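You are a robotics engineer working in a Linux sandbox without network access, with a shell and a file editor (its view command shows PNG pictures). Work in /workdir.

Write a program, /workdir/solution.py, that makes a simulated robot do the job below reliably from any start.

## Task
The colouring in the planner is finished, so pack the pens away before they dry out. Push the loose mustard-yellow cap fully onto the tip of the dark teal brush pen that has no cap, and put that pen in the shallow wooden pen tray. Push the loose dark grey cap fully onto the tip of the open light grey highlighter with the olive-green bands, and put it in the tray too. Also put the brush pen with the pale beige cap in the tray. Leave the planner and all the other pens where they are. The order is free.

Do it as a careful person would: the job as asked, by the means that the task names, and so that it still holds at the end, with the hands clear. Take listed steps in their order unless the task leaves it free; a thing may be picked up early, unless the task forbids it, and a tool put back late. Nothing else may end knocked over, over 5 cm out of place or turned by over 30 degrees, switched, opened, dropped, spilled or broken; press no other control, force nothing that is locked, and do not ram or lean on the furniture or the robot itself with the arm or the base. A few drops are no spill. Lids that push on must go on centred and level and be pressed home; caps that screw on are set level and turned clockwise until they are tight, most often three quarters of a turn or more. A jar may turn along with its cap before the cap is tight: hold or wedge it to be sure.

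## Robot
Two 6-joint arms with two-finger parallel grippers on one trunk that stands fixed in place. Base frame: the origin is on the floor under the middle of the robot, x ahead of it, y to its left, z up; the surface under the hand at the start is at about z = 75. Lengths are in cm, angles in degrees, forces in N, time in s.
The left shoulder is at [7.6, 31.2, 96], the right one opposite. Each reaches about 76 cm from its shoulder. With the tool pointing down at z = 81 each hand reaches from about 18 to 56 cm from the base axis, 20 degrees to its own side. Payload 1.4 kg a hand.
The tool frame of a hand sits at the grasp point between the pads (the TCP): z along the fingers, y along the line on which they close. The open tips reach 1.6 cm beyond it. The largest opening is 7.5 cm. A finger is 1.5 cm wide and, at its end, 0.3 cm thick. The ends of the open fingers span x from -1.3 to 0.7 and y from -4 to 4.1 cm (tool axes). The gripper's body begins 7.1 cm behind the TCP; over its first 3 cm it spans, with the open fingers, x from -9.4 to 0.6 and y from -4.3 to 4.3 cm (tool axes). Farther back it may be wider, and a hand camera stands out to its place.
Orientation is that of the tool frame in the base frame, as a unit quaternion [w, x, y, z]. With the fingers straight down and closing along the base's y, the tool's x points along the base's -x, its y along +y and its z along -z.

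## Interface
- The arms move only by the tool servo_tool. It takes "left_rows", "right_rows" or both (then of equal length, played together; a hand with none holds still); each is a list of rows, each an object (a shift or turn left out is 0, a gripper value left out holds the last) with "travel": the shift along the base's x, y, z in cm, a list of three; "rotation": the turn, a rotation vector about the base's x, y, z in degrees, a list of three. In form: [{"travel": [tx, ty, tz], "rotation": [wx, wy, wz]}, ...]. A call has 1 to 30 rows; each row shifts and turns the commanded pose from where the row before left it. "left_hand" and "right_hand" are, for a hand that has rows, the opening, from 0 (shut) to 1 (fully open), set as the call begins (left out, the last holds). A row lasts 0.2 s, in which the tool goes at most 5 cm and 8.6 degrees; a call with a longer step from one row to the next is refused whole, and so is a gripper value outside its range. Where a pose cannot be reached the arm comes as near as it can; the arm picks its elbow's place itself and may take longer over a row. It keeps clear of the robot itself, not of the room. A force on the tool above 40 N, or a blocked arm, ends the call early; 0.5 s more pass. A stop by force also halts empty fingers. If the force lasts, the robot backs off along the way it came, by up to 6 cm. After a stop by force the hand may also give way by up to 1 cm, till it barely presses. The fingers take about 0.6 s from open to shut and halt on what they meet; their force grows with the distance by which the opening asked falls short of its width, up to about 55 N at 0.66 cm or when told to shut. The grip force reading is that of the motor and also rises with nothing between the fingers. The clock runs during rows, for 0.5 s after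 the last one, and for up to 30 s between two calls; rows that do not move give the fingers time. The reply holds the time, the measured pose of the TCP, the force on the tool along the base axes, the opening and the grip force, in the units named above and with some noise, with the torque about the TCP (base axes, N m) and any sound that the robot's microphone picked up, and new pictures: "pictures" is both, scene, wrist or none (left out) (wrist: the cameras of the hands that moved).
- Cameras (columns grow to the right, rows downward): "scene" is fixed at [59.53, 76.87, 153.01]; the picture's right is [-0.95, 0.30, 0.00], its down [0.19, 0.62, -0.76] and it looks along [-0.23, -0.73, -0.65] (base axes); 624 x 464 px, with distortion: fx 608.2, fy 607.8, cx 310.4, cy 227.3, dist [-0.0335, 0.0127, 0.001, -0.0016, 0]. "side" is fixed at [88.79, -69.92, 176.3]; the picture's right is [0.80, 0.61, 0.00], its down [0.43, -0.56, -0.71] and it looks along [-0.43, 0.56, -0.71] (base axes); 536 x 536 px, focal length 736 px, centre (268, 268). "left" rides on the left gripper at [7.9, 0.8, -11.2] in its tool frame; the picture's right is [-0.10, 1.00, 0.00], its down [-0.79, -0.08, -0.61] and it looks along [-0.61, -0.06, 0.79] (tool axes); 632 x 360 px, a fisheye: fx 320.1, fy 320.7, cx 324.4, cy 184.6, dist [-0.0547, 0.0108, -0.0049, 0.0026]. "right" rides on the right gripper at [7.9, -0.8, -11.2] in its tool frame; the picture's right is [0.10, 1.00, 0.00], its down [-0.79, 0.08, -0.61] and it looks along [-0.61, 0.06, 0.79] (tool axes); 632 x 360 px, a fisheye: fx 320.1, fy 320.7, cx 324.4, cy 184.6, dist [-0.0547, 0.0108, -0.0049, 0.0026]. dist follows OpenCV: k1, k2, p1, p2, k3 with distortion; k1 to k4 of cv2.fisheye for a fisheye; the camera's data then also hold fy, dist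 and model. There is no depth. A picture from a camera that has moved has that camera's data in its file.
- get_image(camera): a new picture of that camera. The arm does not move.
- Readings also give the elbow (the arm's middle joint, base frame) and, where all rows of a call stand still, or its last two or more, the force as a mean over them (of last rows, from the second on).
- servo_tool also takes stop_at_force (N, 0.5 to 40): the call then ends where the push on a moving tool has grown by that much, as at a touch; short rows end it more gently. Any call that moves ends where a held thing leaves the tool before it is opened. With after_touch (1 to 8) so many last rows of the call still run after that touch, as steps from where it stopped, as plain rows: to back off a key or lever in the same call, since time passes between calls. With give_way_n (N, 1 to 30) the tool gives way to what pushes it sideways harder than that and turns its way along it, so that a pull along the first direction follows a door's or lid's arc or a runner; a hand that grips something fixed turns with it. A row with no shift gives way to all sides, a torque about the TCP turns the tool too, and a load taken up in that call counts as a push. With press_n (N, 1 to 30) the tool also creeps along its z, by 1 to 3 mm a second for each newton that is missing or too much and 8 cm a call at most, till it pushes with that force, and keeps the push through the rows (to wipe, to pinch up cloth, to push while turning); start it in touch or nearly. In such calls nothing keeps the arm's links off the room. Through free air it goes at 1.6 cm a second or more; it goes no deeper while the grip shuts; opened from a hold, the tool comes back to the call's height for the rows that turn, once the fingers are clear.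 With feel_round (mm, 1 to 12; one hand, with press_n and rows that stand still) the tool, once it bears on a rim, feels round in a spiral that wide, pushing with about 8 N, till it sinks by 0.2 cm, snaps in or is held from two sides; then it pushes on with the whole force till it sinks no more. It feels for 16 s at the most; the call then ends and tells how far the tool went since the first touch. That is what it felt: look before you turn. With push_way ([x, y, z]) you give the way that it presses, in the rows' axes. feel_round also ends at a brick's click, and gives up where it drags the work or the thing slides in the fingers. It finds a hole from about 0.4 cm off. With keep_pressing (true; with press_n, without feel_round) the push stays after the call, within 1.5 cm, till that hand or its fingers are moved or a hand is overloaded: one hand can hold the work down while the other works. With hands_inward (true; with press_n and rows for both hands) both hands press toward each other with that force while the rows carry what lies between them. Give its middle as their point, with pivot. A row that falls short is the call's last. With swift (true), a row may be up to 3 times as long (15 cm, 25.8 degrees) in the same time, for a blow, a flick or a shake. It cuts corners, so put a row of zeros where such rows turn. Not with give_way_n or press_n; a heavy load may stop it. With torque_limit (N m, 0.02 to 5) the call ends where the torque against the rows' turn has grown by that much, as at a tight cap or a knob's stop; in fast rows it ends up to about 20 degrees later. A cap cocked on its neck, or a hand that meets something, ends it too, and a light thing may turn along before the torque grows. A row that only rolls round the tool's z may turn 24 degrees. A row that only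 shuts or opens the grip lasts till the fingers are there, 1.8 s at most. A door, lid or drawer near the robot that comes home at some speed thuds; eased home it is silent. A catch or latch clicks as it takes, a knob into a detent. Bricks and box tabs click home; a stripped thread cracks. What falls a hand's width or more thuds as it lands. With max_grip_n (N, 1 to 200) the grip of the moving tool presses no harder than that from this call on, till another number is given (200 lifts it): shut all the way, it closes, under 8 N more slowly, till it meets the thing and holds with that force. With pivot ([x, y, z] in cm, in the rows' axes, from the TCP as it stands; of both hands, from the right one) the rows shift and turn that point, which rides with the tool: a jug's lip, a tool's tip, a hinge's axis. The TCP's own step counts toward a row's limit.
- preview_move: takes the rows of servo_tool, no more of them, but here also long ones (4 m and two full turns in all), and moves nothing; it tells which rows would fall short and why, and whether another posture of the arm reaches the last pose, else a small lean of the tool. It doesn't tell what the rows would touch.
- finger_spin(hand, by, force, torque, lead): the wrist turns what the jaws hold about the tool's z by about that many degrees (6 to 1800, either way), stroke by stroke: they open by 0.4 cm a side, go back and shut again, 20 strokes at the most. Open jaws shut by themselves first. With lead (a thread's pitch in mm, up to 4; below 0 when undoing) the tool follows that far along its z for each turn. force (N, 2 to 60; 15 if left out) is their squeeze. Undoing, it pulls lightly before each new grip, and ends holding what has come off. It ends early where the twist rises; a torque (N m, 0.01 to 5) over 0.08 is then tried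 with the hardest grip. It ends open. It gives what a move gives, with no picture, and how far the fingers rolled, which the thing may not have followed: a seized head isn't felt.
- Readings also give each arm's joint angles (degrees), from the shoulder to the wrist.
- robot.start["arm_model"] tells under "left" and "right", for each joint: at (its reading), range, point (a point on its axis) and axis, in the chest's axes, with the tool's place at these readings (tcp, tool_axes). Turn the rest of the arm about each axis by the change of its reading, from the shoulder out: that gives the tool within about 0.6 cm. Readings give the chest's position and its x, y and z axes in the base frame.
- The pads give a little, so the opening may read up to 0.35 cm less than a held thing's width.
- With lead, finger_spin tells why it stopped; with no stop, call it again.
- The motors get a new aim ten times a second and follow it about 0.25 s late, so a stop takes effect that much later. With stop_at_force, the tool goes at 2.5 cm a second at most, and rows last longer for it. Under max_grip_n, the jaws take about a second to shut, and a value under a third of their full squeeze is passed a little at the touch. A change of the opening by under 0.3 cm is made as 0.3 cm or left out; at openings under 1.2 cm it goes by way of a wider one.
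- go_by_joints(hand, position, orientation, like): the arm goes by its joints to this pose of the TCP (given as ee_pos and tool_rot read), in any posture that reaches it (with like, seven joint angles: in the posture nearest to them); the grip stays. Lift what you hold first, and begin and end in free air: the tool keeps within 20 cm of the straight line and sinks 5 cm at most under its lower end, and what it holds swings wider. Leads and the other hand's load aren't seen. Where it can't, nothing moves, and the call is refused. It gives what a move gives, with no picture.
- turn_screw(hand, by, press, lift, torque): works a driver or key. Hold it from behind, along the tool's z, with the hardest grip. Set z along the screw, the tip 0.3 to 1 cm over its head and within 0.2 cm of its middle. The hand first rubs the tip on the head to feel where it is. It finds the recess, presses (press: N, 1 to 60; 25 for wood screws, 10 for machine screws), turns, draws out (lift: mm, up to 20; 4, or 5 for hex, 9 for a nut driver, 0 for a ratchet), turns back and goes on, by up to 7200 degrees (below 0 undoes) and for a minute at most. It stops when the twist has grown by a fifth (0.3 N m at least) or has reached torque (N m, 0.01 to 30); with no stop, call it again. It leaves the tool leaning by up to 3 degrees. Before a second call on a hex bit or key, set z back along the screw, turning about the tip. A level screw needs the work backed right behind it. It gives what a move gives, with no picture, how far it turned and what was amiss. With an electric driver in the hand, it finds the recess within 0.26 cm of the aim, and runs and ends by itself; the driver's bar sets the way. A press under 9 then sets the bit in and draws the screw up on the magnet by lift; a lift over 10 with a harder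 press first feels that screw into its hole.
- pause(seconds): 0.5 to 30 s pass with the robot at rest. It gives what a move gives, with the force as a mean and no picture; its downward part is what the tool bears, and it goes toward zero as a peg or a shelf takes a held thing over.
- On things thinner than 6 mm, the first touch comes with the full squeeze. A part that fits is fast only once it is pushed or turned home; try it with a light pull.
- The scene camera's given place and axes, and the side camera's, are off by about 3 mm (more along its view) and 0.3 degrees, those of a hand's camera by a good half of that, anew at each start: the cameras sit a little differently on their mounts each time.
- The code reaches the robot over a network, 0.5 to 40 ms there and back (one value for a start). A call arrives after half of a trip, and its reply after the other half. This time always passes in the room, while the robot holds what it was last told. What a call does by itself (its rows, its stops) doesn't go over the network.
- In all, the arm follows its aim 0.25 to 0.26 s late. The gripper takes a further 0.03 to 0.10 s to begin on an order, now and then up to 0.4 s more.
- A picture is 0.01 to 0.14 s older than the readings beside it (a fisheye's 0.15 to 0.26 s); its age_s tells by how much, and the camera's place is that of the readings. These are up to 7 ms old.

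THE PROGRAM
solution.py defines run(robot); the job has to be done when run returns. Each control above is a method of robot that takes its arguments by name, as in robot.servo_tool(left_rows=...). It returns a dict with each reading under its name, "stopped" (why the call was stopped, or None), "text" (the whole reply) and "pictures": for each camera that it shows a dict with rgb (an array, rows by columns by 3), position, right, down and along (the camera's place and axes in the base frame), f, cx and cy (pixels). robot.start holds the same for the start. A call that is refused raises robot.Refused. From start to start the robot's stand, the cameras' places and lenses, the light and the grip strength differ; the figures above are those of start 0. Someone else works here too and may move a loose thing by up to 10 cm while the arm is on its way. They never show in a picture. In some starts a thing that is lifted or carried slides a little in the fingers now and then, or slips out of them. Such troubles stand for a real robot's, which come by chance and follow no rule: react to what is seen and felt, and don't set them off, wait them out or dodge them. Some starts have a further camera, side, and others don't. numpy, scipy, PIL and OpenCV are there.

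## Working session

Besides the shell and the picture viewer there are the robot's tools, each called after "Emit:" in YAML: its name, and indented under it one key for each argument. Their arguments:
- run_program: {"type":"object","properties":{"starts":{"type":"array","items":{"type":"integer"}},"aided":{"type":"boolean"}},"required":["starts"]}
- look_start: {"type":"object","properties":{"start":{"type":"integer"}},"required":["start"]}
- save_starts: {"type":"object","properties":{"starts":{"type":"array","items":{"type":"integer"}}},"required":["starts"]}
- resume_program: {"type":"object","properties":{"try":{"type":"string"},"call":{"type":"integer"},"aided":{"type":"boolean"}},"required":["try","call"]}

Start 0 reads:
time: 0.0
left_ee_pos: [31.66, 53.39, 95.77]
left_tool_rot: [0.0, -0.002, 1.0, 0.008]
left_contact_force: [0.7, -0.2, 0.2]
left_wrist_torque: [0.08, -0.02, -0.02]
left_grip_width: 7.49
left_grip_force: 0.1
left_joint angles: [-37.6, 23.8, 0.0, 80.8, 74.9, 90.7, -37.4]
left_elbow: [16.02, 37.69, 120.2]
right_ee_pos: [26.22, -7.75, 101.42]
right_tool_rot: [0.003, 0.0, 1.0, 0.0]
right_contact_force: [-0.9, 0.8, 0.4]
right_wrist_torque: [-0.02, -0.01, -0.03]
right_grip_width: 7.49
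right_grip_force: 0.0
right_joint angles: [42.2, 13.6, 0.0, 81.6, 84.7, 90.2, 42.2]
right_elbow: [12.08, -24.5, 121.7]
chest position: [-0.02, -0.03, 95.99]
chest axes: [[1.0, -0.0002, 0.0], [0.0002, 1.0, 0.0], [0.0, 0.0, 1.0]]
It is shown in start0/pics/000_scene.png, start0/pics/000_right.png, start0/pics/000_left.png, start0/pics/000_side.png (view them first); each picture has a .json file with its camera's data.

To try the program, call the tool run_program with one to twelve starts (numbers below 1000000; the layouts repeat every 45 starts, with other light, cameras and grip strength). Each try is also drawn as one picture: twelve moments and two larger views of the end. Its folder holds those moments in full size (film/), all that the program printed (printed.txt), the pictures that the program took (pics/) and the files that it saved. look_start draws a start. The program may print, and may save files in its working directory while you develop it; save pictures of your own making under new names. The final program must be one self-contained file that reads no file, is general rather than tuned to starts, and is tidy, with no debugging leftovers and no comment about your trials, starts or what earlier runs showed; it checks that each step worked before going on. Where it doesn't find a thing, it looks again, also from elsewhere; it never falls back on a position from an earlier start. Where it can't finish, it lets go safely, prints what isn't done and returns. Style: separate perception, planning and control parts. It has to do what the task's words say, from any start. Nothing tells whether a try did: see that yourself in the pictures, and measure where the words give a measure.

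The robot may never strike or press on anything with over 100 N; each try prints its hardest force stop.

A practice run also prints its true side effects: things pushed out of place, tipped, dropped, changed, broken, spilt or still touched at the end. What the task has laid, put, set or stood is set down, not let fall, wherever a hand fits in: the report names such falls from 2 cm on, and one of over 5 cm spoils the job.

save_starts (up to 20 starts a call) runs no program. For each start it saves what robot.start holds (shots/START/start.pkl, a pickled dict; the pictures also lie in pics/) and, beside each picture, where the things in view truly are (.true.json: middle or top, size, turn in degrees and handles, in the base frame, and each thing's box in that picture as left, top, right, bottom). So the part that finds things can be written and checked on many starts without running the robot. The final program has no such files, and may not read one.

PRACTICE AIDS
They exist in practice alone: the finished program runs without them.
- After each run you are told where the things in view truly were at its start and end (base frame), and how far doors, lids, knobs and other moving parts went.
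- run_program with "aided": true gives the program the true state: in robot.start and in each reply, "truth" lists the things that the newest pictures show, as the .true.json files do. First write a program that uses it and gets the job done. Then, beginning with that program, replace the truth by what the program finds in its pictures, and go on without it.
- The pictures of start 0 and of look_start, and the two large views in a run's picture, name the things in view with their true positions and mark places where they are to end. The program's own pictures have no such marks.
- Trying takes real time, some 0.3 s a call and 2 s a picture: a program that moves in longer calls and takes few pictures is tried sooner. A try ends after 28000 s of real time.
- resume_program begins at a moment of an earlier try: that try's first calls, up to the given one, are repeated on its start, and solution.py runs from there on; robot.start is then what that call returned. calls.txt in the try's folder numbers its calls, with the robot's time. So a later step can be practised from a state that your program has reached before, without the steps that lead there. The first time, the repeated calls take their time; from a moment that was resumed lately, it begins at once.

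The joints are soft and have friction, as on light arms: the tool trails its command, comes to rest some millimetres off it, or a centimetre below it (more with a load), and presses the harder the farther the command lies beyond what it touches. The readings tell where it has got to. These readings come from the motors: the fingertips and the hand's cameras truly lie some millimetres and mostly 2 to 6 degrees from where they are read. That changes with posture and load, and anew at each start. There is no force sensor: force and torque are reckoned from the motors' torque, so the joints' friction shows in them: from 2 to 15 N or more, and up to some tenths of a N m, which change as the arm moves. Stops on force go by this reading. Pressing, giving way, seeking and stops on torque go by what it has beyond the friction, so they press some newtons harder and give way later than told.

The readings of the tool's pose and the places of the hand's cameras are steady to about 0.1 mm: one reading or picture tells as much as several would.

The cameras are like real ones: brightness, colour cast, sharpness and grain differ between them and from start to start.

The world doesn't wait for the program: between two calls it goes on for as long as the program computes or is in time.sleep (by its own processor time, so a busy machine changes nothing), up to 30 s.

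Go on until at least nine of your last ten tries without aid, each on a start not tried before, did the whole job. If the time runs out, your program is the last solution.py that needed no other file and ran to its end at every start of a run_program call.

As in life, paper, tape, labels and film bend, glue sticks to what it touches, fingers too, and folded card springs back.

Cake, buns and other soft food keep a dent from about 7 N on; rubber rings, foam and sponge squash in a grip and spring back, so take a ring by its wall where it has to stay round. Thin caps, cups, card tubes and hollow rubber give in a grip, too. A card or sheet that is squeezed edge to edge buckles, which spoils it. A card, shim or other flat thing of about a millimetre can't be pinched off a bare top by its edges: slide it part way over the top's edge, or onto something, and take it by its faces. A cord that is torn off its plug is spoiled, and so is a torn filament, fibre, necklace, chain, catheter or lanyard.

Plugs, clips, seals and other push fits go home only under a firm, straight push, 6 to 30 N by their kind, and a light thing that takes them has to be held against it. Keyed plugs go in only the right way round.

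```bash
cd /workdir; ls -laR . | head -50; cat start0/pics/*.json; nproc; free -g; python3 -c "import numpy, scipy, cv2, PIL; print(numpy.__version__, scipy.__version__, cv2.__version__, PIL.__version__)"; pip list 2>/dev/null
```

```text
.:
total 16
drwxr-xr-x  4 agent agent 4096 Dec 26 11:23 .
drwxr-xr-x 22 root  root  4096 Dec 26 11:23 ..
drwxr-xr-x  2 agent agent 4096 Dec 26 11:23 pics
drwxr-xr-x  3 agent agent 4096 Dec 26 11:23 start0

./pics:
total 8
drwxr-xr-x 2 agent agent 4096 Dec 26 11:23 .
drwxr-xr-x 4 agent agent 4096 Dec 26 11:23 ..

./start0:
total 12
drwxr-xr-x 3 agent agent 4096 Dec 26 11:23 .
drwxr-xr-x 4 agent agent 4096 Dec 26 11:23 ..
drwxr-xr-x 2 agent agent 4096 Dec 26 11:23 pics

./start0/pics:
total 1580
drwxr-xr-x 2 agent agent   4096 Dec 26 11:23 .
drwxr-xr-x 3 agent agent   4096 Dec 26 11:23 ..
-rw-r--r-- 1 agent agent    274 Jan  1  1970 000_left.json
-rw-r--r-- 1 agent agent 328186 Jan  1  1970 000_left.png
-rw-r--r-- 1 agent agent    273 Jan  1  1970 000_right.json
-rw-r--r-- 1 agent agent 296662 Jan  1  1970 000_right.png
-rw-r--r-- 1 agent agent    272 Jan  1  1970 000_scene.json
-rw-r--r-- 1 agent agent 444306 Jan  1  1970 000_scene.png
-rw-r--r-- 1 agent agent    194 Jan  1  1970 000_side.json
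-rw-r--r-- 1 agent agent 512004 Jan  1  1970 000_side.png
{"position": [23.69, 53.95, 107.05], "right": [0.0939, 0.9955, 0.0147], "down": [0.7863, -0.0832, 0.6122], "along": [0.6106, -0.0459, -0.7906], "f": 320.1, "cx": 324.4, "cy": 184.6, "fy": 320.7, "dist": [-0.0547, 0.0108, -0.0049, 0.0026], "model": "fisheye", "age_s": 0.232}{"position": [18.17, -8.46, 112.55], "right": [-0.0975, 0.9952, -0.0014], "down": [0.7834, 0.0775, 0.6166], "along": [0.6137, 0.059, -0.7872], "f": 320.1, "cx": 324.4, "cy": 184.6, "fy": 320.7, "dist": [-0.0547, 0.0108, -0.0049, 0.0026], "model": "fisheye", "age_s": 0.198}{"position": [59.53, 76.87, 153.01], "right": [-0.955, 0.2965, 0.0], "down": [0.1917, 0.6174, -0.763], "along": [-0.2262, -0.7286, -0.6464], "f": 608.2, "cx": 310.4, "cy": 227.3, "fy": 607.8, "dist": [-0.0335, 0.0127, 0.001, -0.0016, 0], "model": "radial", "age_s": 0.041}{"position": [88.79, -69.92, 176.3], "right": [0.7955, 0.606, 0.0], "down": [0.4291, -0.5632, -0.7061], "along": [-0.4279, 0.5617, -0.7081], "f": 736.3, "cx": 268.0, "cy": 268.0, "age_s": 0.025}2
               total        used        free      shared  buff/cache   available
Mem:               3           0           3           0           0           3
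Swap:              0           0           0
2.3.5 1.16.1 4.12.0 12.3.0
```

View /workdir/start0/pics/000_scene.png

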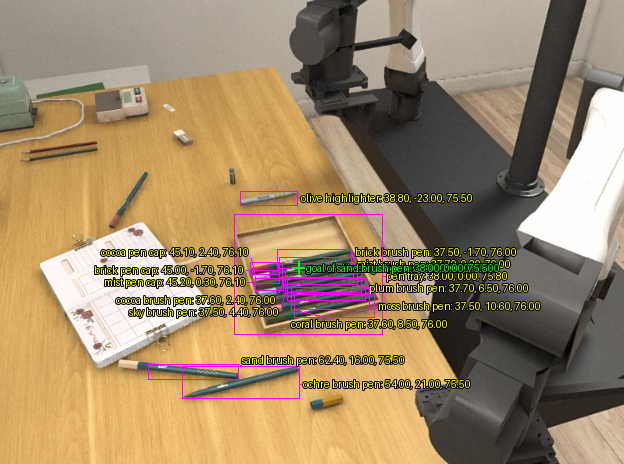

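View /workdir/start0/pics/000_right.png

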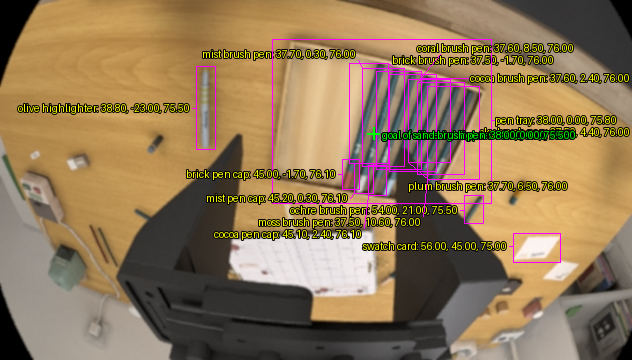

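View /workdir/start0/pics/000_left.png

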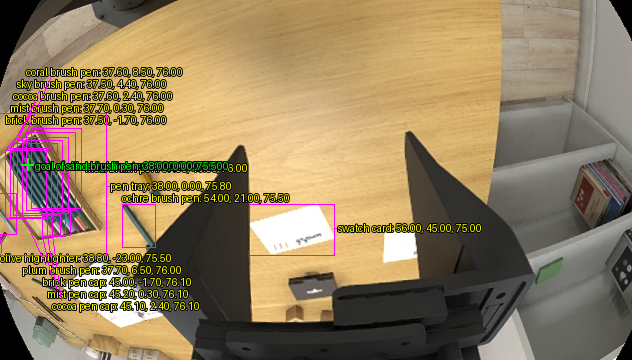

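View /workdir/start0/pics/000_side.png

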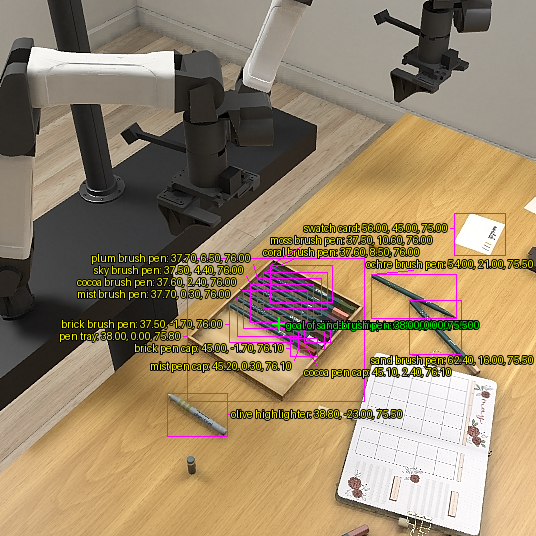

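Emit:
save_starts:
  starts: [0,1,2,3,4,5,6,7,8,9,10,11,12,13,14,15,16,17,18,19]

```text
shots/0: start.pkl, pics/000_scene.true.json, pics/000_right.true.json, pics/000_left.true.json, pics/000_side.true.json
shots/1: start.pkl, pics/000_scene.true.json, pics/000_right.true.json, pics/000_left.true.json, pics/000_side.true.json
shots/2: start.pkl, pics/000_scene.true.json, pics/000_right.true.json, pics/000_left.true.json, pics/000_side.true.json
shots/3: start.pkl, pics/000_scene.true.json, pics/000_right.true.json, pics/000_left.true.json, pics/000_side.true.json
shots/4: start.pkl, pics/000_scene.true.json, pics/000_right.true.json, pics/000_left.true.json, pics/000_side.true.json
shots/5: start.pkl, pics/000_scene.true.json, pics/000_right.true.json, pics/000_left.true.json, pics/000_side.true.json
shots/6: start.pkl, pics/000_scene.true.json, pics/000_right.true.json, pics/000_left.true.json, pics/000_side.true.json
shots/7: start.pkl, pics/000_scene.true.json, pics/000_right.true.json, pics/000_left.true.json, pics/000_side.true.json
shots/8: start.pkl, pics/000_scene.true.json, pics/000_right.true.json, pics/000_left.true.json, pics/000_side.true.json
shots/9: start.pkl, pics/000_scene.true.json, pics/000_right.true.json, pics/000_left.true.json, pics/000_side.true.json
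shots/10: start.pkl, pics/000_scene.true.json, pics/000_right.true.json, pics/000_left.true.json, pics/000_side.true.json
shots/11: start.pkl, pics/000_scene.true.json, pics/000_right.true.json, pics/000_left.true.json, pics/000_side.true.json
shots/12: start.pkl, pics/000_scene.true.json, pics/000_right.true.json, pics/000_left.true.json, pics/000_side.true.json
shots/13: start.pkl, pics/000_scene.true.json, pics/000_right.true.json, pics/000_left.true.json, pics/000_side.true.json
shots/14: start.pkl, pics/000_scene.true.json, pics/000_right.true.json, pics/000_left.true.json, pics/000_side.true.json
shots/15: start.pkl, pics/000_scene.true.json, pics/000_right.true.json, pics/000_left.true.json, pics/000_side.true.json
shots/16: start.pkl, pics/000_scene.true.json, pics/000_right.true.json, pics/000_left.true.json, pics/000_side.true.json
shots/17: start.pkl, pics/000_scene.true.json, pics/000_right.true.json, pics/000_left.true.json, pics/000_side.true.json
shots/18: start.pkl, pics/000_scene.true.json, pics/000_right.true.json, pics/000_left.true.json, pics/000_side.true.json
shots/19: start.pkl, pics/000_scene.true.json, pics/000_right.true.json, pics/000_left.true.json, pics/000_side.true.json
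```

```bash
cd /workdir; ls -la shots/0 shots/0/pics; cat shots/0/pics/000_scene.true.json; echo; python3 -c "
import pickle
d=pickle.load(open('shots/0/start.pkl','rb'))
for k,v in d.items():
    if k=='pictures':
        for c,p in v.items():
            print(c,{a:(b if a!='rgb' else b.shape) for a,b in p.items()})
    else: print(k,':',v)
"
```

```text
shots/0:
total 3044
drwxr-xr-x  3 agent agent    4096 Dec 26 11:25 .
drwxr-xr-x 22 agent agent    4096 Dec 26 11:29 ..
drwxr-xr-x  2 agent agent    4096 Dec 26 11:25 pics
-rw-r--r--  1 agent agent 3100992 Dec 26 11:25 start.pkl

shots/0/pics:
total 1536
drwxr-xr-x 2 agent agent   4096 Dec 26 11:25 .
drwxr-xr-x 3 agent agent   4096 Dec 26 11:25 ..
-rw-r--r-- 1 agent agent    274 Jan  1  1970 000_left.json
-rw-r--r-- 1 agent agent 320600 Jan  1  1970 000_left.png
-rw-r--r-- 1 agent agent   2692 Jan  1  1970 000_left.true.json
-rw-r--r-- 1 agent agent    273 Jan  1  1970 000_right.json
-rw-r--r-- 1 agent agent 280742 Jan  1  1970 000_right.png
-rw-r--r-- 1 agent agent   2705 Jan  1  1970 000_right.true.json
-rw-r--r-- 1 agent agent    272 Jan  1  1970 000_scene.json
-rw-r--r-- 1 agent agent 445197 Jan  1  1970 000_scene.png
-rw-r--r-- 1 agent agent   2714 Jan  1  1970 000_scene.true.json
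-rw-r--r-- 1 agent agent    194 Jan  1  1970 000_side.json
-rw-r--r-- 1 agent agent 478607 Jan  1  1970 000_side.png
-rw-r--r-- 1 agent agent   2743 Jan  1  1970 000_side.true.json
{"time_s": 0.0, "things": [{"name": "ochre brush pen", "centre": [54.0, 21.0, 75.5], "size": [1.0, 1.0, 17.9], "yaw": -90.0, "tilt": 90, "foot_top_z": [75.0, 76.0], "box": [182, 366, 299, 398]}, {"name": "pen tray", "top": [38.0, 0.0, 75.5], "size": [24.0, 19.8], "yaw": -90.0}, {"name": "olive highlighter", "centre": [38.8, -23.0, 75.5], "size": [1.1, 1.1, 12.4], "yaw": -90.0, "tilt": 90, "foot_top_z": [75.0, 76.1], "box": [240, 191, 297, 205]}, {"name": "sand brush pen", "centre": [62.4, 16.0, 75.5], "size": [1.0, 1.0, 17.9], "yaw": -114.0, "tilt": 90, "foot_top_z": [75.0, 76.1], "box": [148, 364, 238, 379]}, {"name": "brick brush pen", "centre": [37.5, -1.7, 76.0], "size": [1.0, 1.0, 17.9], "yaw": -90.0, "tilt": 90, "foot_top_z": [75.5, 76.6], "box": [277, 249, 351, 268]}, {"name": "mist brush pen", "centre": [37.7, 0.3, 76.0], "size": [1.0, 1.0, 17.9], "yaw": -90.0, "tilt": 90, "foot_top_z": [75.5, 76.6], "box": [279, 257, 353, 277]}, {"name": "cocoa brush pen", "centre": [37.6, 2.4, 76.0], "size": [1.0, 1.0, 17.9], "yaw": -90.0, "tilt": 90, "foot_top_z": [75.5, 76.6], "box": [282, 263, 357, 284]}, {"name": "pen tray", "centre": [38.0, 0.0, 75.8], "size": [25.0, 20.8, 1.6], "yaw": -90.0, "tilt": 0, "foot_top_z": [75.0, 76.6], "box": [234, 214, 382, 334]}, {"name": "sky brush pen", "centre": [37.5, 4.4, 76.0], "size": [1.0, 1.0, 17.9], "yaw": -90.0, "tilt": 90, "foot_top_z": [75.5, 76.6], "box": [285, 271, 361, 292]}, {"name": "plum brush pen", "centre": [37.7, 6.5, 76.0], "size": [1.0, 1.0, 17.9], "yaw": -90.0, "tilt": 90, "foot_top_z": [75.5, 76.6], "box": [287, 278, 365, 300]}, {"name": "coral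 brush pen", "centre": [37.6, 8.5, 76.0], "size": [1.0, 1.0, 17.9], "yaw": -90.0, "tilt": 90, "foot_top_z": [75.5, 76.6], "box": [291, 287, 369, 309]}, {"name": "brick pen cap", "centre": [45.0, -1.7, 76.1], "size": [1.4, 1.2, 4.8], "yaw": -90.0, "tilt": 90, "foot_top_z": [75.5, 76.7], "box": [250, 262, 278, 274]}, {"name": "mist pen cap", "centre": [45.2, 0.3, 76.1], "size": [1.4, 1.2, 4.8], "yaw": -90.0, "tilt": 90, "foot_top_z": [75.5, 76.7], "box": [252, 270, 279, 283]}, {"name": "moss brush pen", "centre": [37.5, 10.6, 76.0], "size": [1.0, 1.0, 17.9], "yaw": -90.0, "tilt": 90, "foot_top_z": [75.5, 76.6], "box": [294, 294, 374, 317]}, {"name": "cocoa pen cap", "centre": [45.1, 2.4, 76.1], "size": [1.4, 1.2, 4.8], "yaw": -90.0, "tilt": 90, "foot_top_z": [75.5, 76.7], "box": [255, 278, 283, 290]}, {"name": "swatch card", "centre": [56.0, 45.0, 75.0], "corners": [[60.4, 40.3, 75.0], [58.9, 50.7, 75.0], [51.6, 49.7, 75.0], [53.1, 39.3, 75.0]], "top_z": 75.0, "own_corners": [[51.6, 49.7, 75.0], [53.1, 39.3, 75.0], [60.4, 40.3, 75.0], [58.9, 50.7, 75.0]], "lies_open": 1.0}]}
stopped : None
text : time: 0.0
left_ee_pos: [31.66, 53.39, 95.77]
left_tool_rot: [0.0, -0.002, 1.0, 0.008]
left_contact_force: [0.7, -0.2, 0.2]
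left_wrist_torque: [0.08, -0.02, -0.02]
left_grip_width: 7.49
left_grip_force: 0.1
left_joint angles: [-37.6, 23.8, 0.0, 80.8, 74.9, 90.7, -37.4]
left_elbow: [16.02, 37.69, 120.2]
right_ee_pos: [26.22, -7.75, 101.42]
right_tool_rot: [0.003, 0.0, 1.0, 0.0]
right_contact_force: [-0.9, 0.8, 0.4]
right_wrist_torque: [-0.02, -0.01, -0.03]
right_grip_width: 7.49
right_grip_force: 0.0
right_joint angles: [42.2, 13.6, 0.0, 81.6, 84.7, 90.2, 42.2]
right_elbow: [12.08, -24.5, 121.7]
chest position: [-0.02, -0.03, 95.99]
chest axes: [[1.0, -0.0002, 0.0], [0.0002, 1.0, 0.0], [0.0, 0.0, 1.0]]
time : 0.0
left_ee_pos : [31.66, 53.39, 95.77]
left_tool_rot : [0.0, -0.002, 1.0, 0.008]
left_contact_force : [0.7, -0.2, 0.2]
left_wrist_torque : [0.08, -0.02, -0.02]
left_grip_width : 7.49
left_grip_force : 0.1
left_joint angles : [-37.6, 23.8, 0.0, 80.8, 74.9, 90.7, -37.4]
left_elbow : [16.02, 37.69, 120.2]
right_ee_pos : [26.22, -7.75, 101.42]
right_tool_rot : [0.003, 0.0, 1.0, 0.0]
right_contact_force : [-0.9, 0.8, 0.4]
right_wrist_torque : [-0.02, -0.01, -0.03]
right_grip_width : 7.49
right_grip_force : 0.0
right_joint angles : [42.2, 13.6, 0.0, 81.6, 84.7, 90.2, 42.2]
right_elbow : [12.08, -24.5, 121.7]
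chest position : [-0.02, -0.03, 95.99]
chest axes : [[1.0, -0.0002, 0.0], [0.0002, 1.0, 0.0], [0.0, 0.0, 1.0]]
scene {'position': array([ 59.53,  76.87, 153.01]), 'right': array([-0.955 ,  0.2965,  0.    ]), 'down': array([ 0.1917,  0.6174, -0.763 ]), 'along': array([-0.2262, -0.7286, -0.6464]), 'f': 608.2, 'cx': 310.4, 'cy': 227.3, 'fy': 607.8, 'dist': array([-0.0335,  0.0127,  0.001 , -0.0016,  0.    ]), 'model': 'radial', 'age_s': 0.041, 'rgb': (464, 624, 3)}
right {'position': array([ 18.17,  -8.46, 112.55]), 'right': array([-0.0975,  0.9952, -0.0014]), 'down': array([0.7834, 0.0775, 0.6166]), 'along': array([ 0.6137,  0.059 , -0.7872]), 'f': 320.1, 'cx': 324.4, 'cy': 184.6, 'fy': 320.7, 'dist': array([-0.0547,  0.0108, -0.0049,  0.0026]), 'model': 'fisheye', 'age_s': 0.198, 'rgb': (360, 632, 3)}
left {'position': array([ 23.69,  53.95, 107.05]), 'right': array([0.0939, 0.9955, 0.0147]), 'down': array([ 0.7863, -0.0832,  0.6122]), 'along': array([ 0.6106, -0.0459, -0.7906]), 'f': 320.1, 'cx': 324.4, 'cy': 184.6, 'fy': 320.7, 'dist': array([-0.0547,  0.0108, -0.0049,  0.0026]), 'model': 'fisheye', 'age_s': 0.232, 'rgb': (360, 632, 3)}
side {'position': array([ 88.79, -69.92, 176.3 ]), 'right': array([0.7955, 0.606 , 0.    ]), 'down': array([ 0.4291, -0.5632, -0.7061]), 'along': array([-0.4279,  0.5617, -0.7081]), 'f': 736.3, 'cx': 268.0, 'cy': 268.0, 'age_s': 0.025, 'rgb': (536, 536, 3)}
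arm_model : {'left': {'at': [-37.63, 23.77, 0.0, 80.79, 74.89, 90.68, -37.4], 'range': [[-148.0, 173.0], [-88.0, 118.0], [0.0, 0.0], [2.0, 175.0], [-88.0, 88.0], [2.0, 178.0], [-118.0, 118.0]], 'point': [[6.0, 30.0, -4.09], [7.59, 31.22, 0.0], [7.59, 31.22, 0.0], [16.01, 37.72, 24.16], [35.99, 53.12, 23.81], [39.17, 55.57, 16.45], [36.04, 53.22, 12.88]], 'axis': [[0.0, 0.0, -1.0], [-0.6106, 0.7919, 0.0], [0.0, 0.0, 0.0], [-0.6106, 0.7919, 0.0], [-0.6106, 0.7919, 0.0], [0.7919, 0.6106, 0.0097], [-0.0004, -0.0153, 0.9999]], 'slides': [False, False, False, False, False, False, False], 'tcp': [31.65, 53.4, -0.22], 'tool_axes': [[-1.0, -0.0041, -0.0005], [-0.0041, 0.9999, 0.0153], [0.0004, 0.0153, -0.9999]]}, 'right': {'at': [42.21, 13.56, 0.0, 81.56, 84.68, 90.2, 42.18], 'range': [[-148.0, 173.0], [-88.0, 118.0], [0.0, 0.0], [2.0, 175.0], [-88.0, 88.0], [2.0, 178.0], [-118.0, 118.0]], 'point': [[6.0, -30.0, -4.09], [7.48, -28.65, 0.0], [7.48, -28.65, 0.0], [12.06, -24.5, 25.66], [30.54, -7.74, 29.45], [33.48, -5.07, 22.07], [30.57, -7.73, 18.52]], 'axis': [[0.0, 0.0, 1.0], [-0.6718, 0.7407, 0.0], [0.0, 0.0, 0.0], [-0.6718, 0.7407, 0.0], [-0.6718, 0.7407, 0.0], [-0.7407, -0.6718, -0.0036], [0.005, -0.0002, -1.0]], 'slides': [False, False, False, False, False, False, False], 'tcp': [26.24, -7.73, 5.4], 'tool_axes': [[-1.0, -0.0005, -0.005], [-0.0005, 1.0, -0.0002], [0.005, -0.0002, -1.0]]}}
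```

```bash
cd /workdir; mkdir -p dev out; cat > dev/mont.py <<'E'
import sys, cv2, numpy as np
def mont(files, out, cols, scale=1.0):
    ims=[]
    for f in files:
        im=cv2.imread(f) if isinstance(f,str) else f
        if im is None: im=np.zeros((100,100,3),np.uint8)
        if scale!=1: im=cv2.resize(im,None,fx=scale,fy=scale,interpolation=cv2.INTER_AREA if scale<1 else cv2.INTER_CUBIC)
        else: im=im.copy()
        if isinstance(f,str): cv2.putText(im,f[-34:],(3,14),0,0.45,(0,0,255),1)
        ims.append(im)
    h=max(i.shape[0] for i in ims); w=max(i.shape[1] for i in ims)
    rows=(len(ims)+cols-1)//cols
    M=np.zeros((rows*h,cols*w,3),np.uint8)
    for k,i in enumerate(ims):
        M[k//cols*h:k//cols*h+i.shape[0],k%cols*w:k%cols*w+i.shape[1]]=i
    cv2.imwrite(out,M)
if __name__=='__main__':
    mont(sys.argv[4:],sys.argv[1],int(sys.argv[2]),float(sys.argv[3]))
E
python3 dev/mont.py out/m1.png 3 1 shots/{0,1,2,3,4,5,6,7,8}/pics/000_scene.png
python3 dev/mont.py out/m2.png 3 1 shots/{9,10,11,12,13,14,15,16,17}/pics/000_scene.png
python3 - <<'E'
import json,glob
for s in range(20):
    T={}
    for f in glob.glob(f'/workdir/shots/{s}/pics/*.true.json'):
        for t in json.load(open(f))['things']:
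            T[t['name']+('' if 'centre' in t else ' top')]=t
    print(s)
    for n,t in T.items():
        if 'centre' in t and t['centre'][2]<75.9 or 'foot_top_z' in t and t['foot_top_z'][0]<75.2: print('   ',n,t['centre'],t.get('size'),t.get('yaw'),t.get('tilt'))
E
```

```text
0
    ochre brush pen [54.0, 21.0, 75.5] [1.0, 1.0, 17.9] -90.0 90
    olive highlighter [38.8, -23.0, 75.5] [1.1, 1.1, 12.4] -90.0 90
    sand brush pen [62.4, 16.0, 75.5] [1.0, 1.0, 17.9] -114.0 90
    pen tray [38.0, 0.0, 75.8] [25.0, 20.8, 1.6] -90.0 0
    swatch card [56.0, 45.0, 75.0] None None None
1
    ochre brush pen [49.0, 16.0, 75.5] [1.0, 1.0, 17.9] -90.0 90
    olive highlighter [33.8, -28.0, 75.5] [1.1, 1.1, 12.4] -90.0 90
    sand brush pen [57.4, 11.0, 75.5] [1.0, 1.0, 17.9] -114.0 90
    olive highlighter cap [40.0, -35.9, 76.8] [1.4, 1.1, 3.6] -90.0 0
    pen tray [33.0, -5.0, 75.8] [25.0, 20.8, 1.6] -90.0 0
    bookmark ribbon [51.9, -13.9, 75.1] None None None
2
    ochre brush pen [44.0, 21.0, 75.5] [1.0, 1.0, 17.9] -90.0 90
    olive highlighter [28.8, -23.0, 75.5] [1.1, 1.1, 12.4] -90.0 90
    sand brush pen [52.4, 16.0, 75.5] [1.0, 1.0, 17.9] -114.0 90
    pen tray [28.0, 0.0, 75.8] [25.0, 20.8, 1.6] -90.0 0
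3
    ochre brush pen [49.0, 21.0, 75.5] [1.0, 1.0, 17.9] -90.0 90
    olive highlighter [33.8, -23.0, 75.5] [1.1, 1.1, 12.4] -90.0 90
    sand brush pen [57.4, 16.0, 75.5] [1.0, 1.0, 17.9] -114.0 90
    pen tray [33.0, 0.0, 75.8] [25.0, 20.8, 1.6] -90.0 0
    olive highlighter cap [40.0, -30.9, 76.8] [1.4, 1.1, 3.6] -90.0 0
4
    ochre brush pen [54.0, 21.0, 75.5] [1.0, 1.0, 17.9] -90.0 90
    olive highlighter [38.8, -23.0, 75.5] [1.1, 1.1, 12.4] -90.0 90
    sand brush pen [62.4, 16.0, 75.5] [1.0, 1.0, 17.9] -114.0 90
    pen tray [38.0, 0.0, 75.8] [25.0, 20.8, 1.6] -90.0 0
5
    ochre brush pen [49.0, 16.0, 75.5] [1.0, 1.0, 17.9] -90.0 90
    olive highlighter [33.8, -28.0, 75.5] [1.1, 1.1, 12.4] -90.0 90
    sand brush pen [57.4, 11.0, 75.5] [1.0, 1.0, 17.9] -114.0 90
    pen tray [33.0, -5.0, 75.8] [25.0, 20.8, 1.6] -90.0 0
    olive highlighter cap [40.0, -35.9, 76.8] [1.4, 1.1, 3.6] -90.0 0
    bookmark ribbon [51.9, -13.9, 75.1] None None None
6
    ochre brush pen [44.0, 21.0, 75.5] [1.0, 1.0, 17.9] -90.0 90
    olive highlighter [28.8, -23.0, 75.5] [1.1, 1.1, 12.4] -90.0 90
    sand brush pen [52.4, 16.0, 75.5] [1.0, 1.0, 17.9] -114.0 90
    pen tray [28.0, 0.0, 75.8] [25.0, 20.8, 1.6] -90.0 0
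    bookmark ribbon [46.9, -8.9, 75.1] None None None
7
    ochre brush pen [49.0, 21.0, 75.5] [1.0, 1.0, 17.9] -90.0 90
    olive highlighter [33.8, -23.0, 75.5] [1.1, 1.1, 12.4] -90.0 90
    sand brush pen [57.4, 16.0, 75.5] [1.0, 1.0, 17.9] -114.0 90
    pen tray [33.0, 0.0, 75.8] [25.0, 20.8, 1.6] -90.0 0
    olive highlighter cap [40.0, -30.9, 76.8] [1.4, 1.1, 3.6] -90.0 0
8
    ochre brush pen [54.0, 21.0, 75.5] [1.0, 1.0, 17.9] -90.0 90
    olive highlighter [38.8, -23.0, 75.5] [1.1, 1.1, 12.4] -90.0 90
    sand brush pen [62.4, 16.0, 75.5] [1.0, 1.0, 17.9] -114.0 90
    pen tray [38.0, 0.0, 75.8] [25.0, 20.8, 1.6] -90.0 0
    olive highlighter cap [45.0, -30.9, 76.8] [1.4, 1.1, 3.6] -90.0 0
9
    ochre brush pen [49.0, 16.0, 75.5] [1.0, 1.0, 17.9] -90.0 90
    olive highlighter [33.8, -28.0, 75.5] [1.1, 1.1, 12.4] -90.0 90
    sand brush pen [57.4, 11.0, 75.5] [1.0, 1.0, 17.9] -114.0 90
    olive highlighter cap [40.0, -35.9, 76.8] [1.4, 1.1, 3.6] -90.0 0
    ochre pen cap [37.6, 23.0, 75.6] [1.4, 1.2, 4.8] -90.0 91
10
    ochre brush pen [44.0, 21.0, 75.5] [1.0, 1.0, 17.9] -90.0 90
    olive highlighter [28.8, -23.0, 75.5] [1.1, 1.1, 12.4] -90.0 90
    sand brush pen [52.4, 16.0, 75.5] [1.0, 1.0, 17.9] -114.0 90
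    pen tray [28.0, 0.0, 75.8] [25.0, 20.8, 1.6] -90.0 0
    bookmark ribbon [46.9, -8.9, 75.1] None None None
    olive highlighter cap [35.0, -30.9, 76.8] [1.4, 1.1, 3.6] -90.0 0
11
    ochre brush pen [49.0, 21.0, 75.5] [1.0, 1.0, 17.9] -90.0 90
    olive highlighter [33.8, -23.0, 75.5] [1.1, 1.1, 12.4] -90.0 90
    sand brush pen [57.4, 16.0, 75.5] [1.0, 1.0, 17.9] -114.0 90
    pen tray [33.0, 0.0, 75.8] [25.0, 20.8, 1.6] -90.0 0
    olive highlighter cap [40.0, -30.9, 76.8] [1.4, 1.1, 3.6] -90.0 0
12
    ochre brush pen [54.0, 21.0, 75.5] [1.0, 1.0, 17.9] -90.0 90
    olive highlighter [38.8, -23.0, 75.5] [1.1, 1.1, 12.4] -90.0 90
    sand brush pen [62.4, 16.0, 75.5] [1.0, 1.0, 17.9] -114.0 90
    pen tray [38.0, 0.0, 75.8] [25.0, 20.8, 1.6] -90.0 0
    olive highlighter cap [45.0, -30.9, 76.8] [1.4, 1.1, 3.6] -90.0 0
13
    ochre brush pen [49.0, 16.0, 75.5] [1.0, 1.0, 17.9] -90.0 90
    olive highlighter [33.8, -28.0, 75.5] [1.1, 1.1, 12.4] -90.0 90
    sand brush pen [57.4, 11.0, 75.5] [1.0, 1.0, 17.9] -114.0 90
    pen tray [33.0, -5.0, 75.8] [25.0, 20.8, 1.6] -90.0 0
    ochre pen cap [37.6, 23.0, 75.6] [1.4, 1.2, 4.8] -90.0 91
14
    ochre brush pen [44.0, 21.0, 75.5] [1.0, 1.0, 17.9] -90.0 90
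    olive highlighter [28.8, -23.0, 75.5] [1.1, 1.1, 12.4] -90.0 90
    sand brush pen [52.4, 16.0, 75.5] [1.0, 1.0, 17.9] -114.0 90
    olive highlighter cap [35.0, -30.9, 76.8] [1.4, 1.1, 3.6] -90.0 0
    bookmark ribbon [46.9, -8.9, 75.1] None None None
    pen tray [28.0, 0.0, 75.8] [25.0, 20.8, 1.6] -90.0 0
15
    ochre brush pen [49.0, 21.0, 75.5] [1.0, 1.0, 17.9] -90.0 90
    olive highlighter [33.8, -23.0, 75.5] [1.1, 1.1, 12.4] -90.0 90
    sand brush pen [57.4, 16.0, 75.5] [1.0, 1.0, 17.9] -114.0 90
16
    ochre brush pen [54.0, 21.0, 75.5] [1.0, 1.0, 17.9] -90.0 90
    olive highlighter [38.8, -23.0, 75.5] [1.1, 1.1, 12.4] -90.0 90
    sand brush pen [62.4, 16.0, 75.5] [1.0, 1.0, 17.9] -114.0 90
    pen tray [38.0, 0.0, 75.8] [25.0, 20.8, 1.6] -90.0 0
17
    ochre brush pen [49.0, 16.0, 75.5] [1.0, 1.0, 17.9] -90.0 90
    olive highlighter [33.8, -28.0, 75.5] [1.1, 1.1, 12.4] -90.0 90
    sand brush pen [57.4, 11.0, 75.5] [1.0, 1.0, 17.9] -114.0 90
    olive highlighter cap [40.0, -35.9, 76.8] [1.4, 1.1, 3.6] -90.0 0
    pen tray [33.0, -5.0, 75.8] [25.0, 20.8, 1.6] -90.0 0
    bookmark ribbon [51.9, -13.9, 75.1] None None None
18
    ochre brush pen [44.0, 21.0, 75.5] [1.0, 1.0, 17.9] -90.0 90
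    olive highlighter [28.8, -23.0, 75.5] [1.1, 1.1, 12.4] -90.0 90
    sand brush pen [52.4, 16.0, 75.5] [1.0, 1.0, 17.9] -114.0 90
    ochre pen cap [32.6, 28.0, 75.6] [1.4, 1.2, 4.8] -90.0 91
    pen tray [28.0, 0.0, 75.8] [25.0, 20.8, 1.6] -90.0 0
19
    ochre brush pen [49.0, 21.0, 75.5] [1.0, 1.0, 17.9] -90.0 90
    olive highlighter [33.8, -23.0, 75.5] [1.1, 1.1, 12.4] -90.0 90
    sand brush pen [57.4, 16.0, 75.5] [1.0, 1.0, 17.9] -114.0 90
    ochre pen cap [37.6, 28.0, 75.6] [1.4, 1.2, 4.8] -90.0 91
    pen tray [33.0, 0.0, 75.8] [25.0, 20.8, 1.6] -90.0 0
```

View /workdir/out/m1.png

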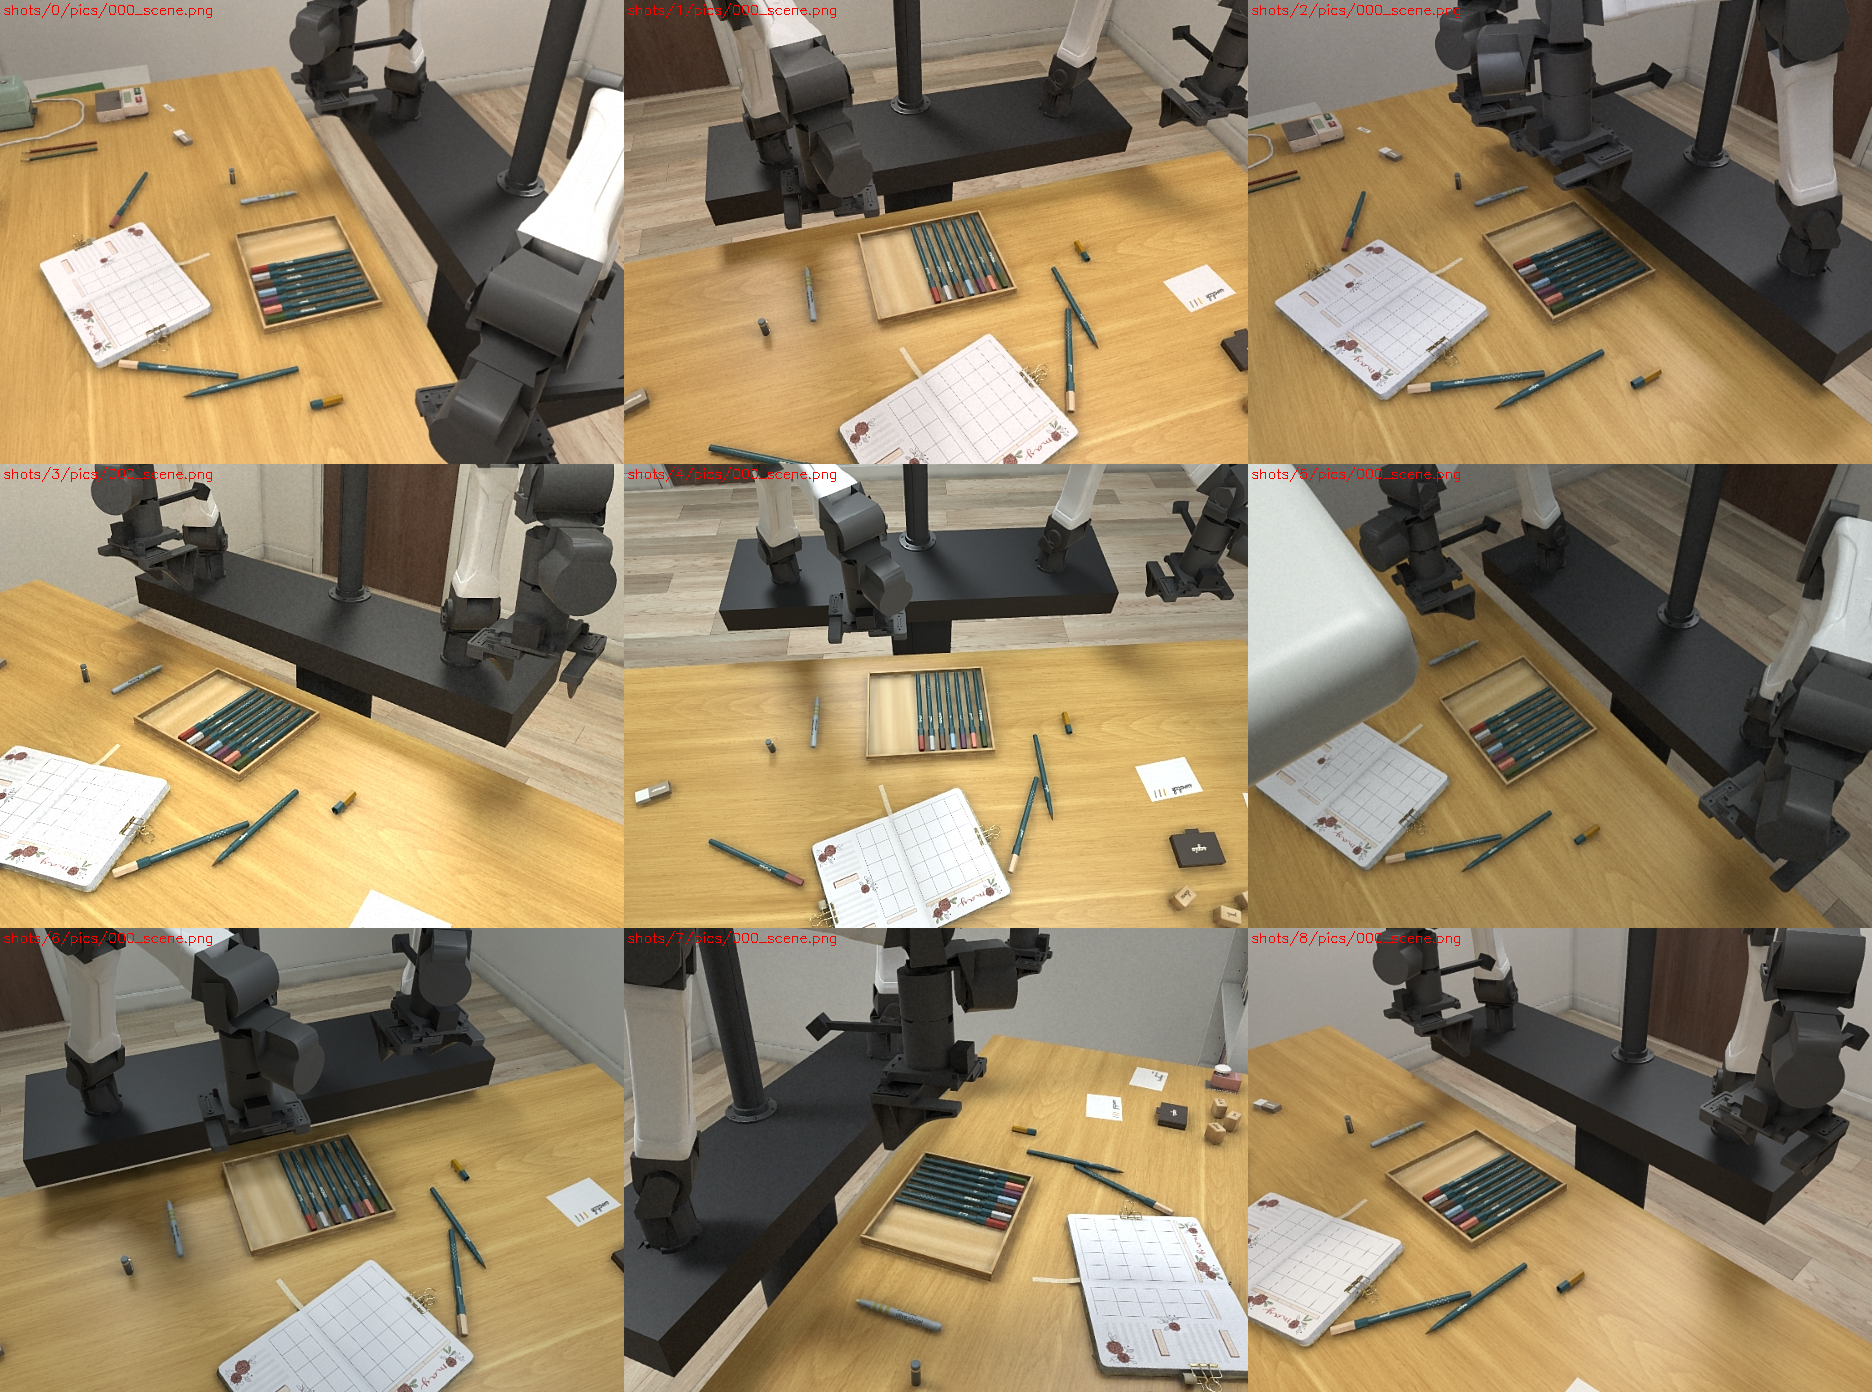

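View /workdir/out/m2.png

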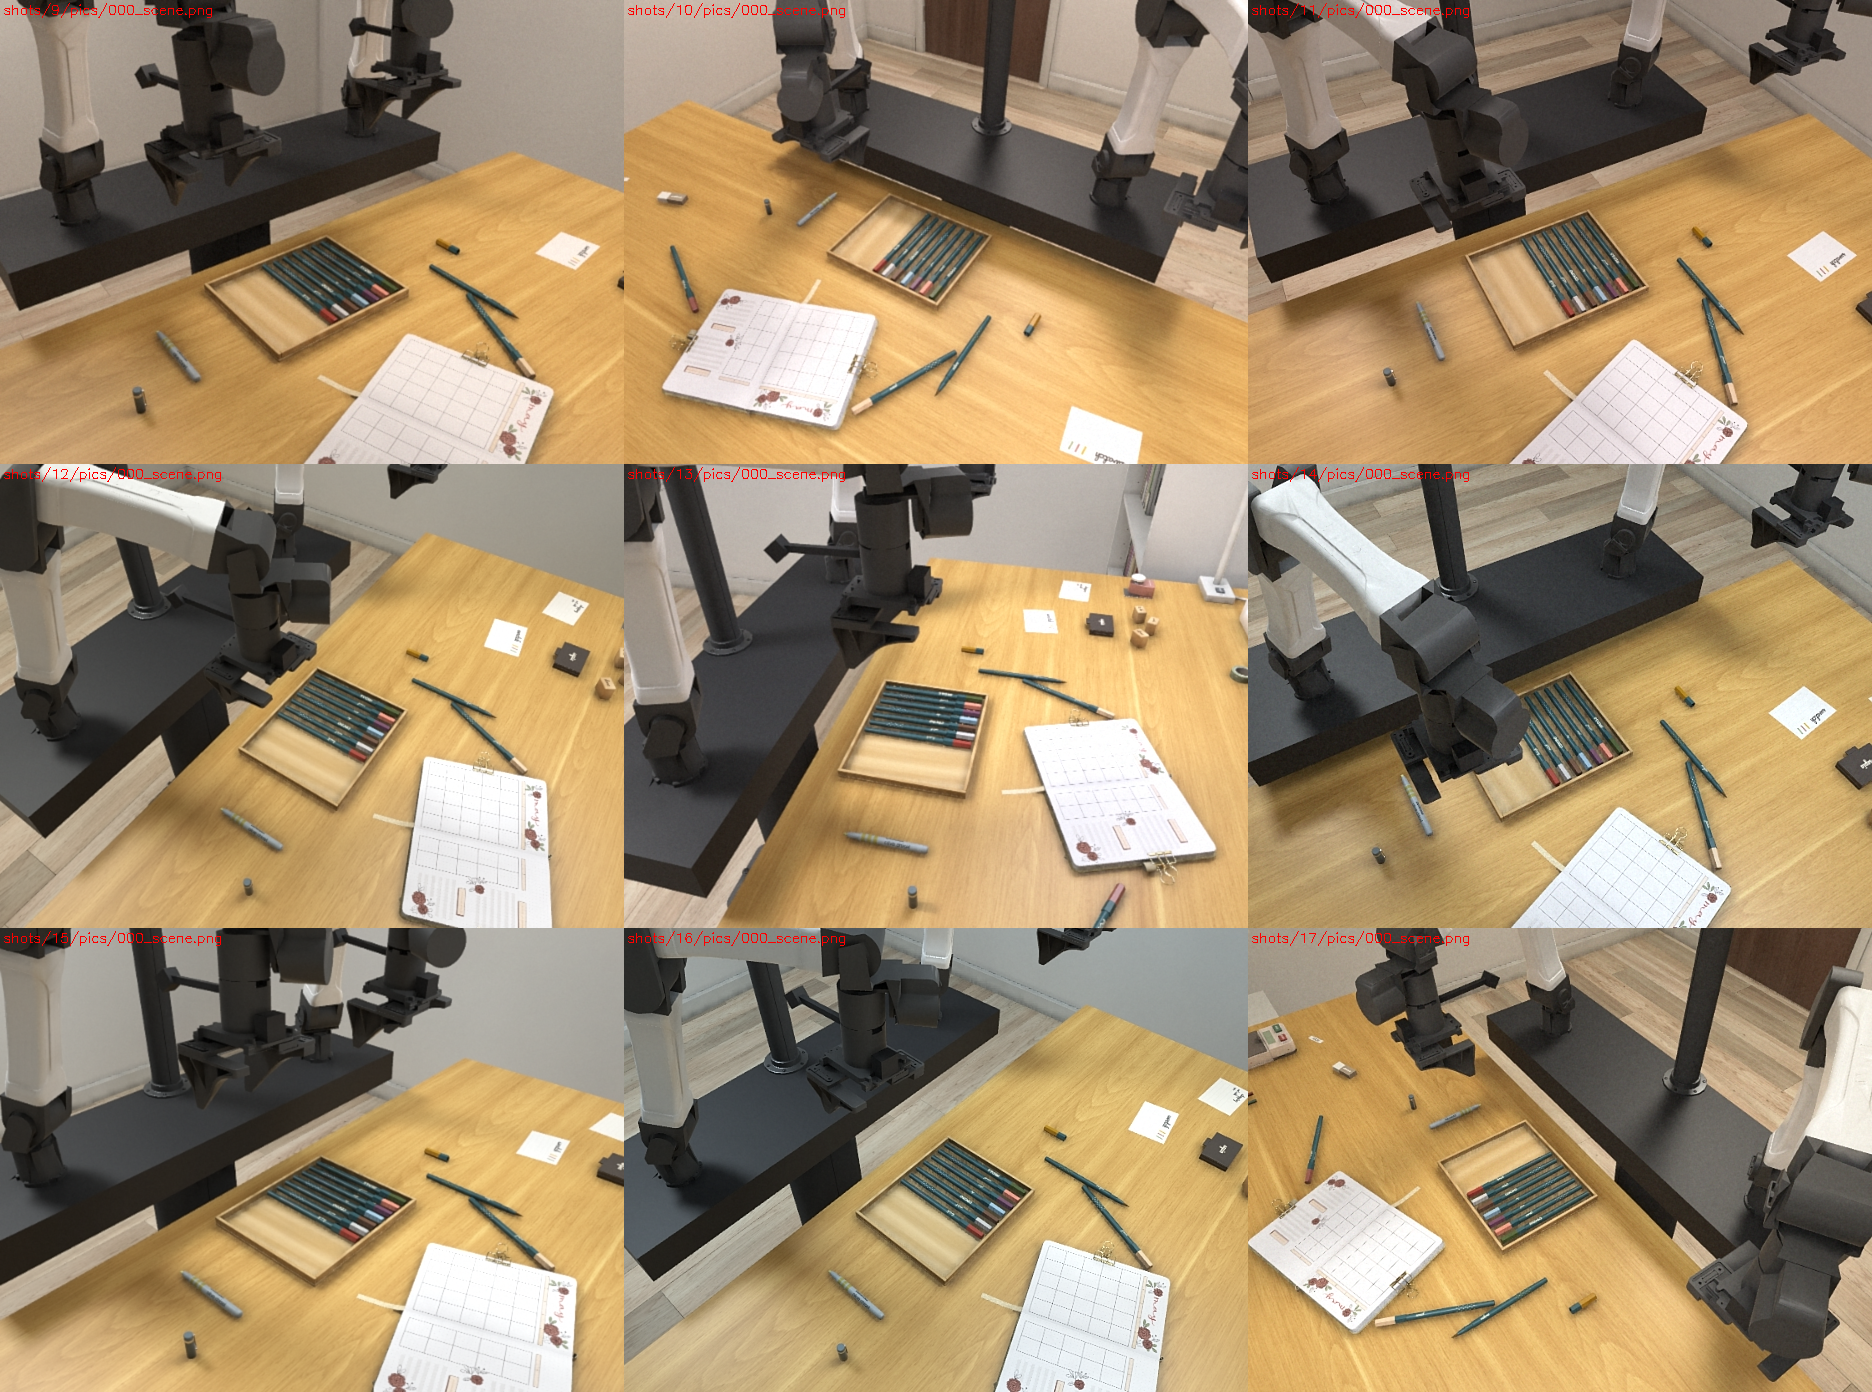

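Emit:
save_starts:
  starts: [20,21,22,23,24,25,26,27,28,29,30,31,32,33,34,35,36,37,38,39]

```text
shots/20: start.pkl, pics/000_scene.true.json, pics/000_right.true.json, pics/000_left.true.json, pics/000_side.true.json
shots/21: start.pkl, pics/000_scene.true.json, pics/000_right.true.json, pics/000_left.true.json, pics/000_side.true.json
shots/22: start.pkl, pics/000_scene.true.json, pics/000_right.true.json, pics/000_left.true.json, pics/000_side.true.json
shots/23: start.pkl, pics/000_scene.true.json, pics/000_right.true.json, pics/000_left.true.json, pics/000_side.true.json
shots/24: start.pkl, pics/000_scene.true.json, pics/000_right.true.json, pics/000_left.true.json, pics/000_side.true.json
shots/25: start.pkl, pics/000_scene.true.json, pics/000_right.true.json, pics/000_left.true.json, pics/000_side.true.json
shots/26: start.pkl, pics/000_scene.true.json, pics/000_right.true.json, pics/000_left.true.json, pics/000_side.true.json
shots/27: start.pkl, pics/000_scene.true.json, pics/000_right.true.json, pics/000_left.true.json, pics/000_side.true.json
shots/28: start.pkl, pics/000_scene.true.json, pics/000_right.true.json, pics/000_left.true.json, pics/000_side.true.json
shots/29: start.pkl, pics/000_scene.true.json, pics/000_right.true.json, pics/000_left.true.json, pics/000_side.true.json
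shots/30: start.pkl, pics/000_scene.true.json, pics/000_right.true.json, pics/000_left.true.json, pics/000_side.true.json
shots/31: start.pkl, pics/000_scene.true.json, pics/000_right.true.json, pics/000_left.true.json, pics/000_side.true.json
shots/32: start.pkl, pics/000_scene.true.json, pics/000_right.true.json, pics/000_left.true.json, pics/000_side.true.json
shots/33: start.pkl, pics/000_scene.true.json, pics/000_right.true.json, pics/000_left.true.json, pics/000_side.true.json
shots/34: start.pkl, pics/000_scene.true.json, pics/000_right.true.json, pics/000_left.true.json, pics/000_side.true.json
shots/35: start.pkl, pics/000_scene.true.json, pics/000_right.true.json, pics/000_left.true.json, pics/000_side.true.json
shots/36: start.pkl, pics/000_scene.true.json, pics/000_right.true.json, pics/000_left.true.json, pics/000_side.true.json
shots/37: start.pkl, pics/000_scene.true.json, pics/000_right.true.json, pics/000_left.true.json, pics/000_side.true.json
shots/38: start.pkl, pics/000_scene.true.json, pics/000_right.true.json, pics/000_left.true.json, pics/000_side.true.json
shots/39: start.pkl, pics/000_scene.true.json, pics/000_right.true.json, pics/000_left.true.json, pics/000_side.true.json
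```

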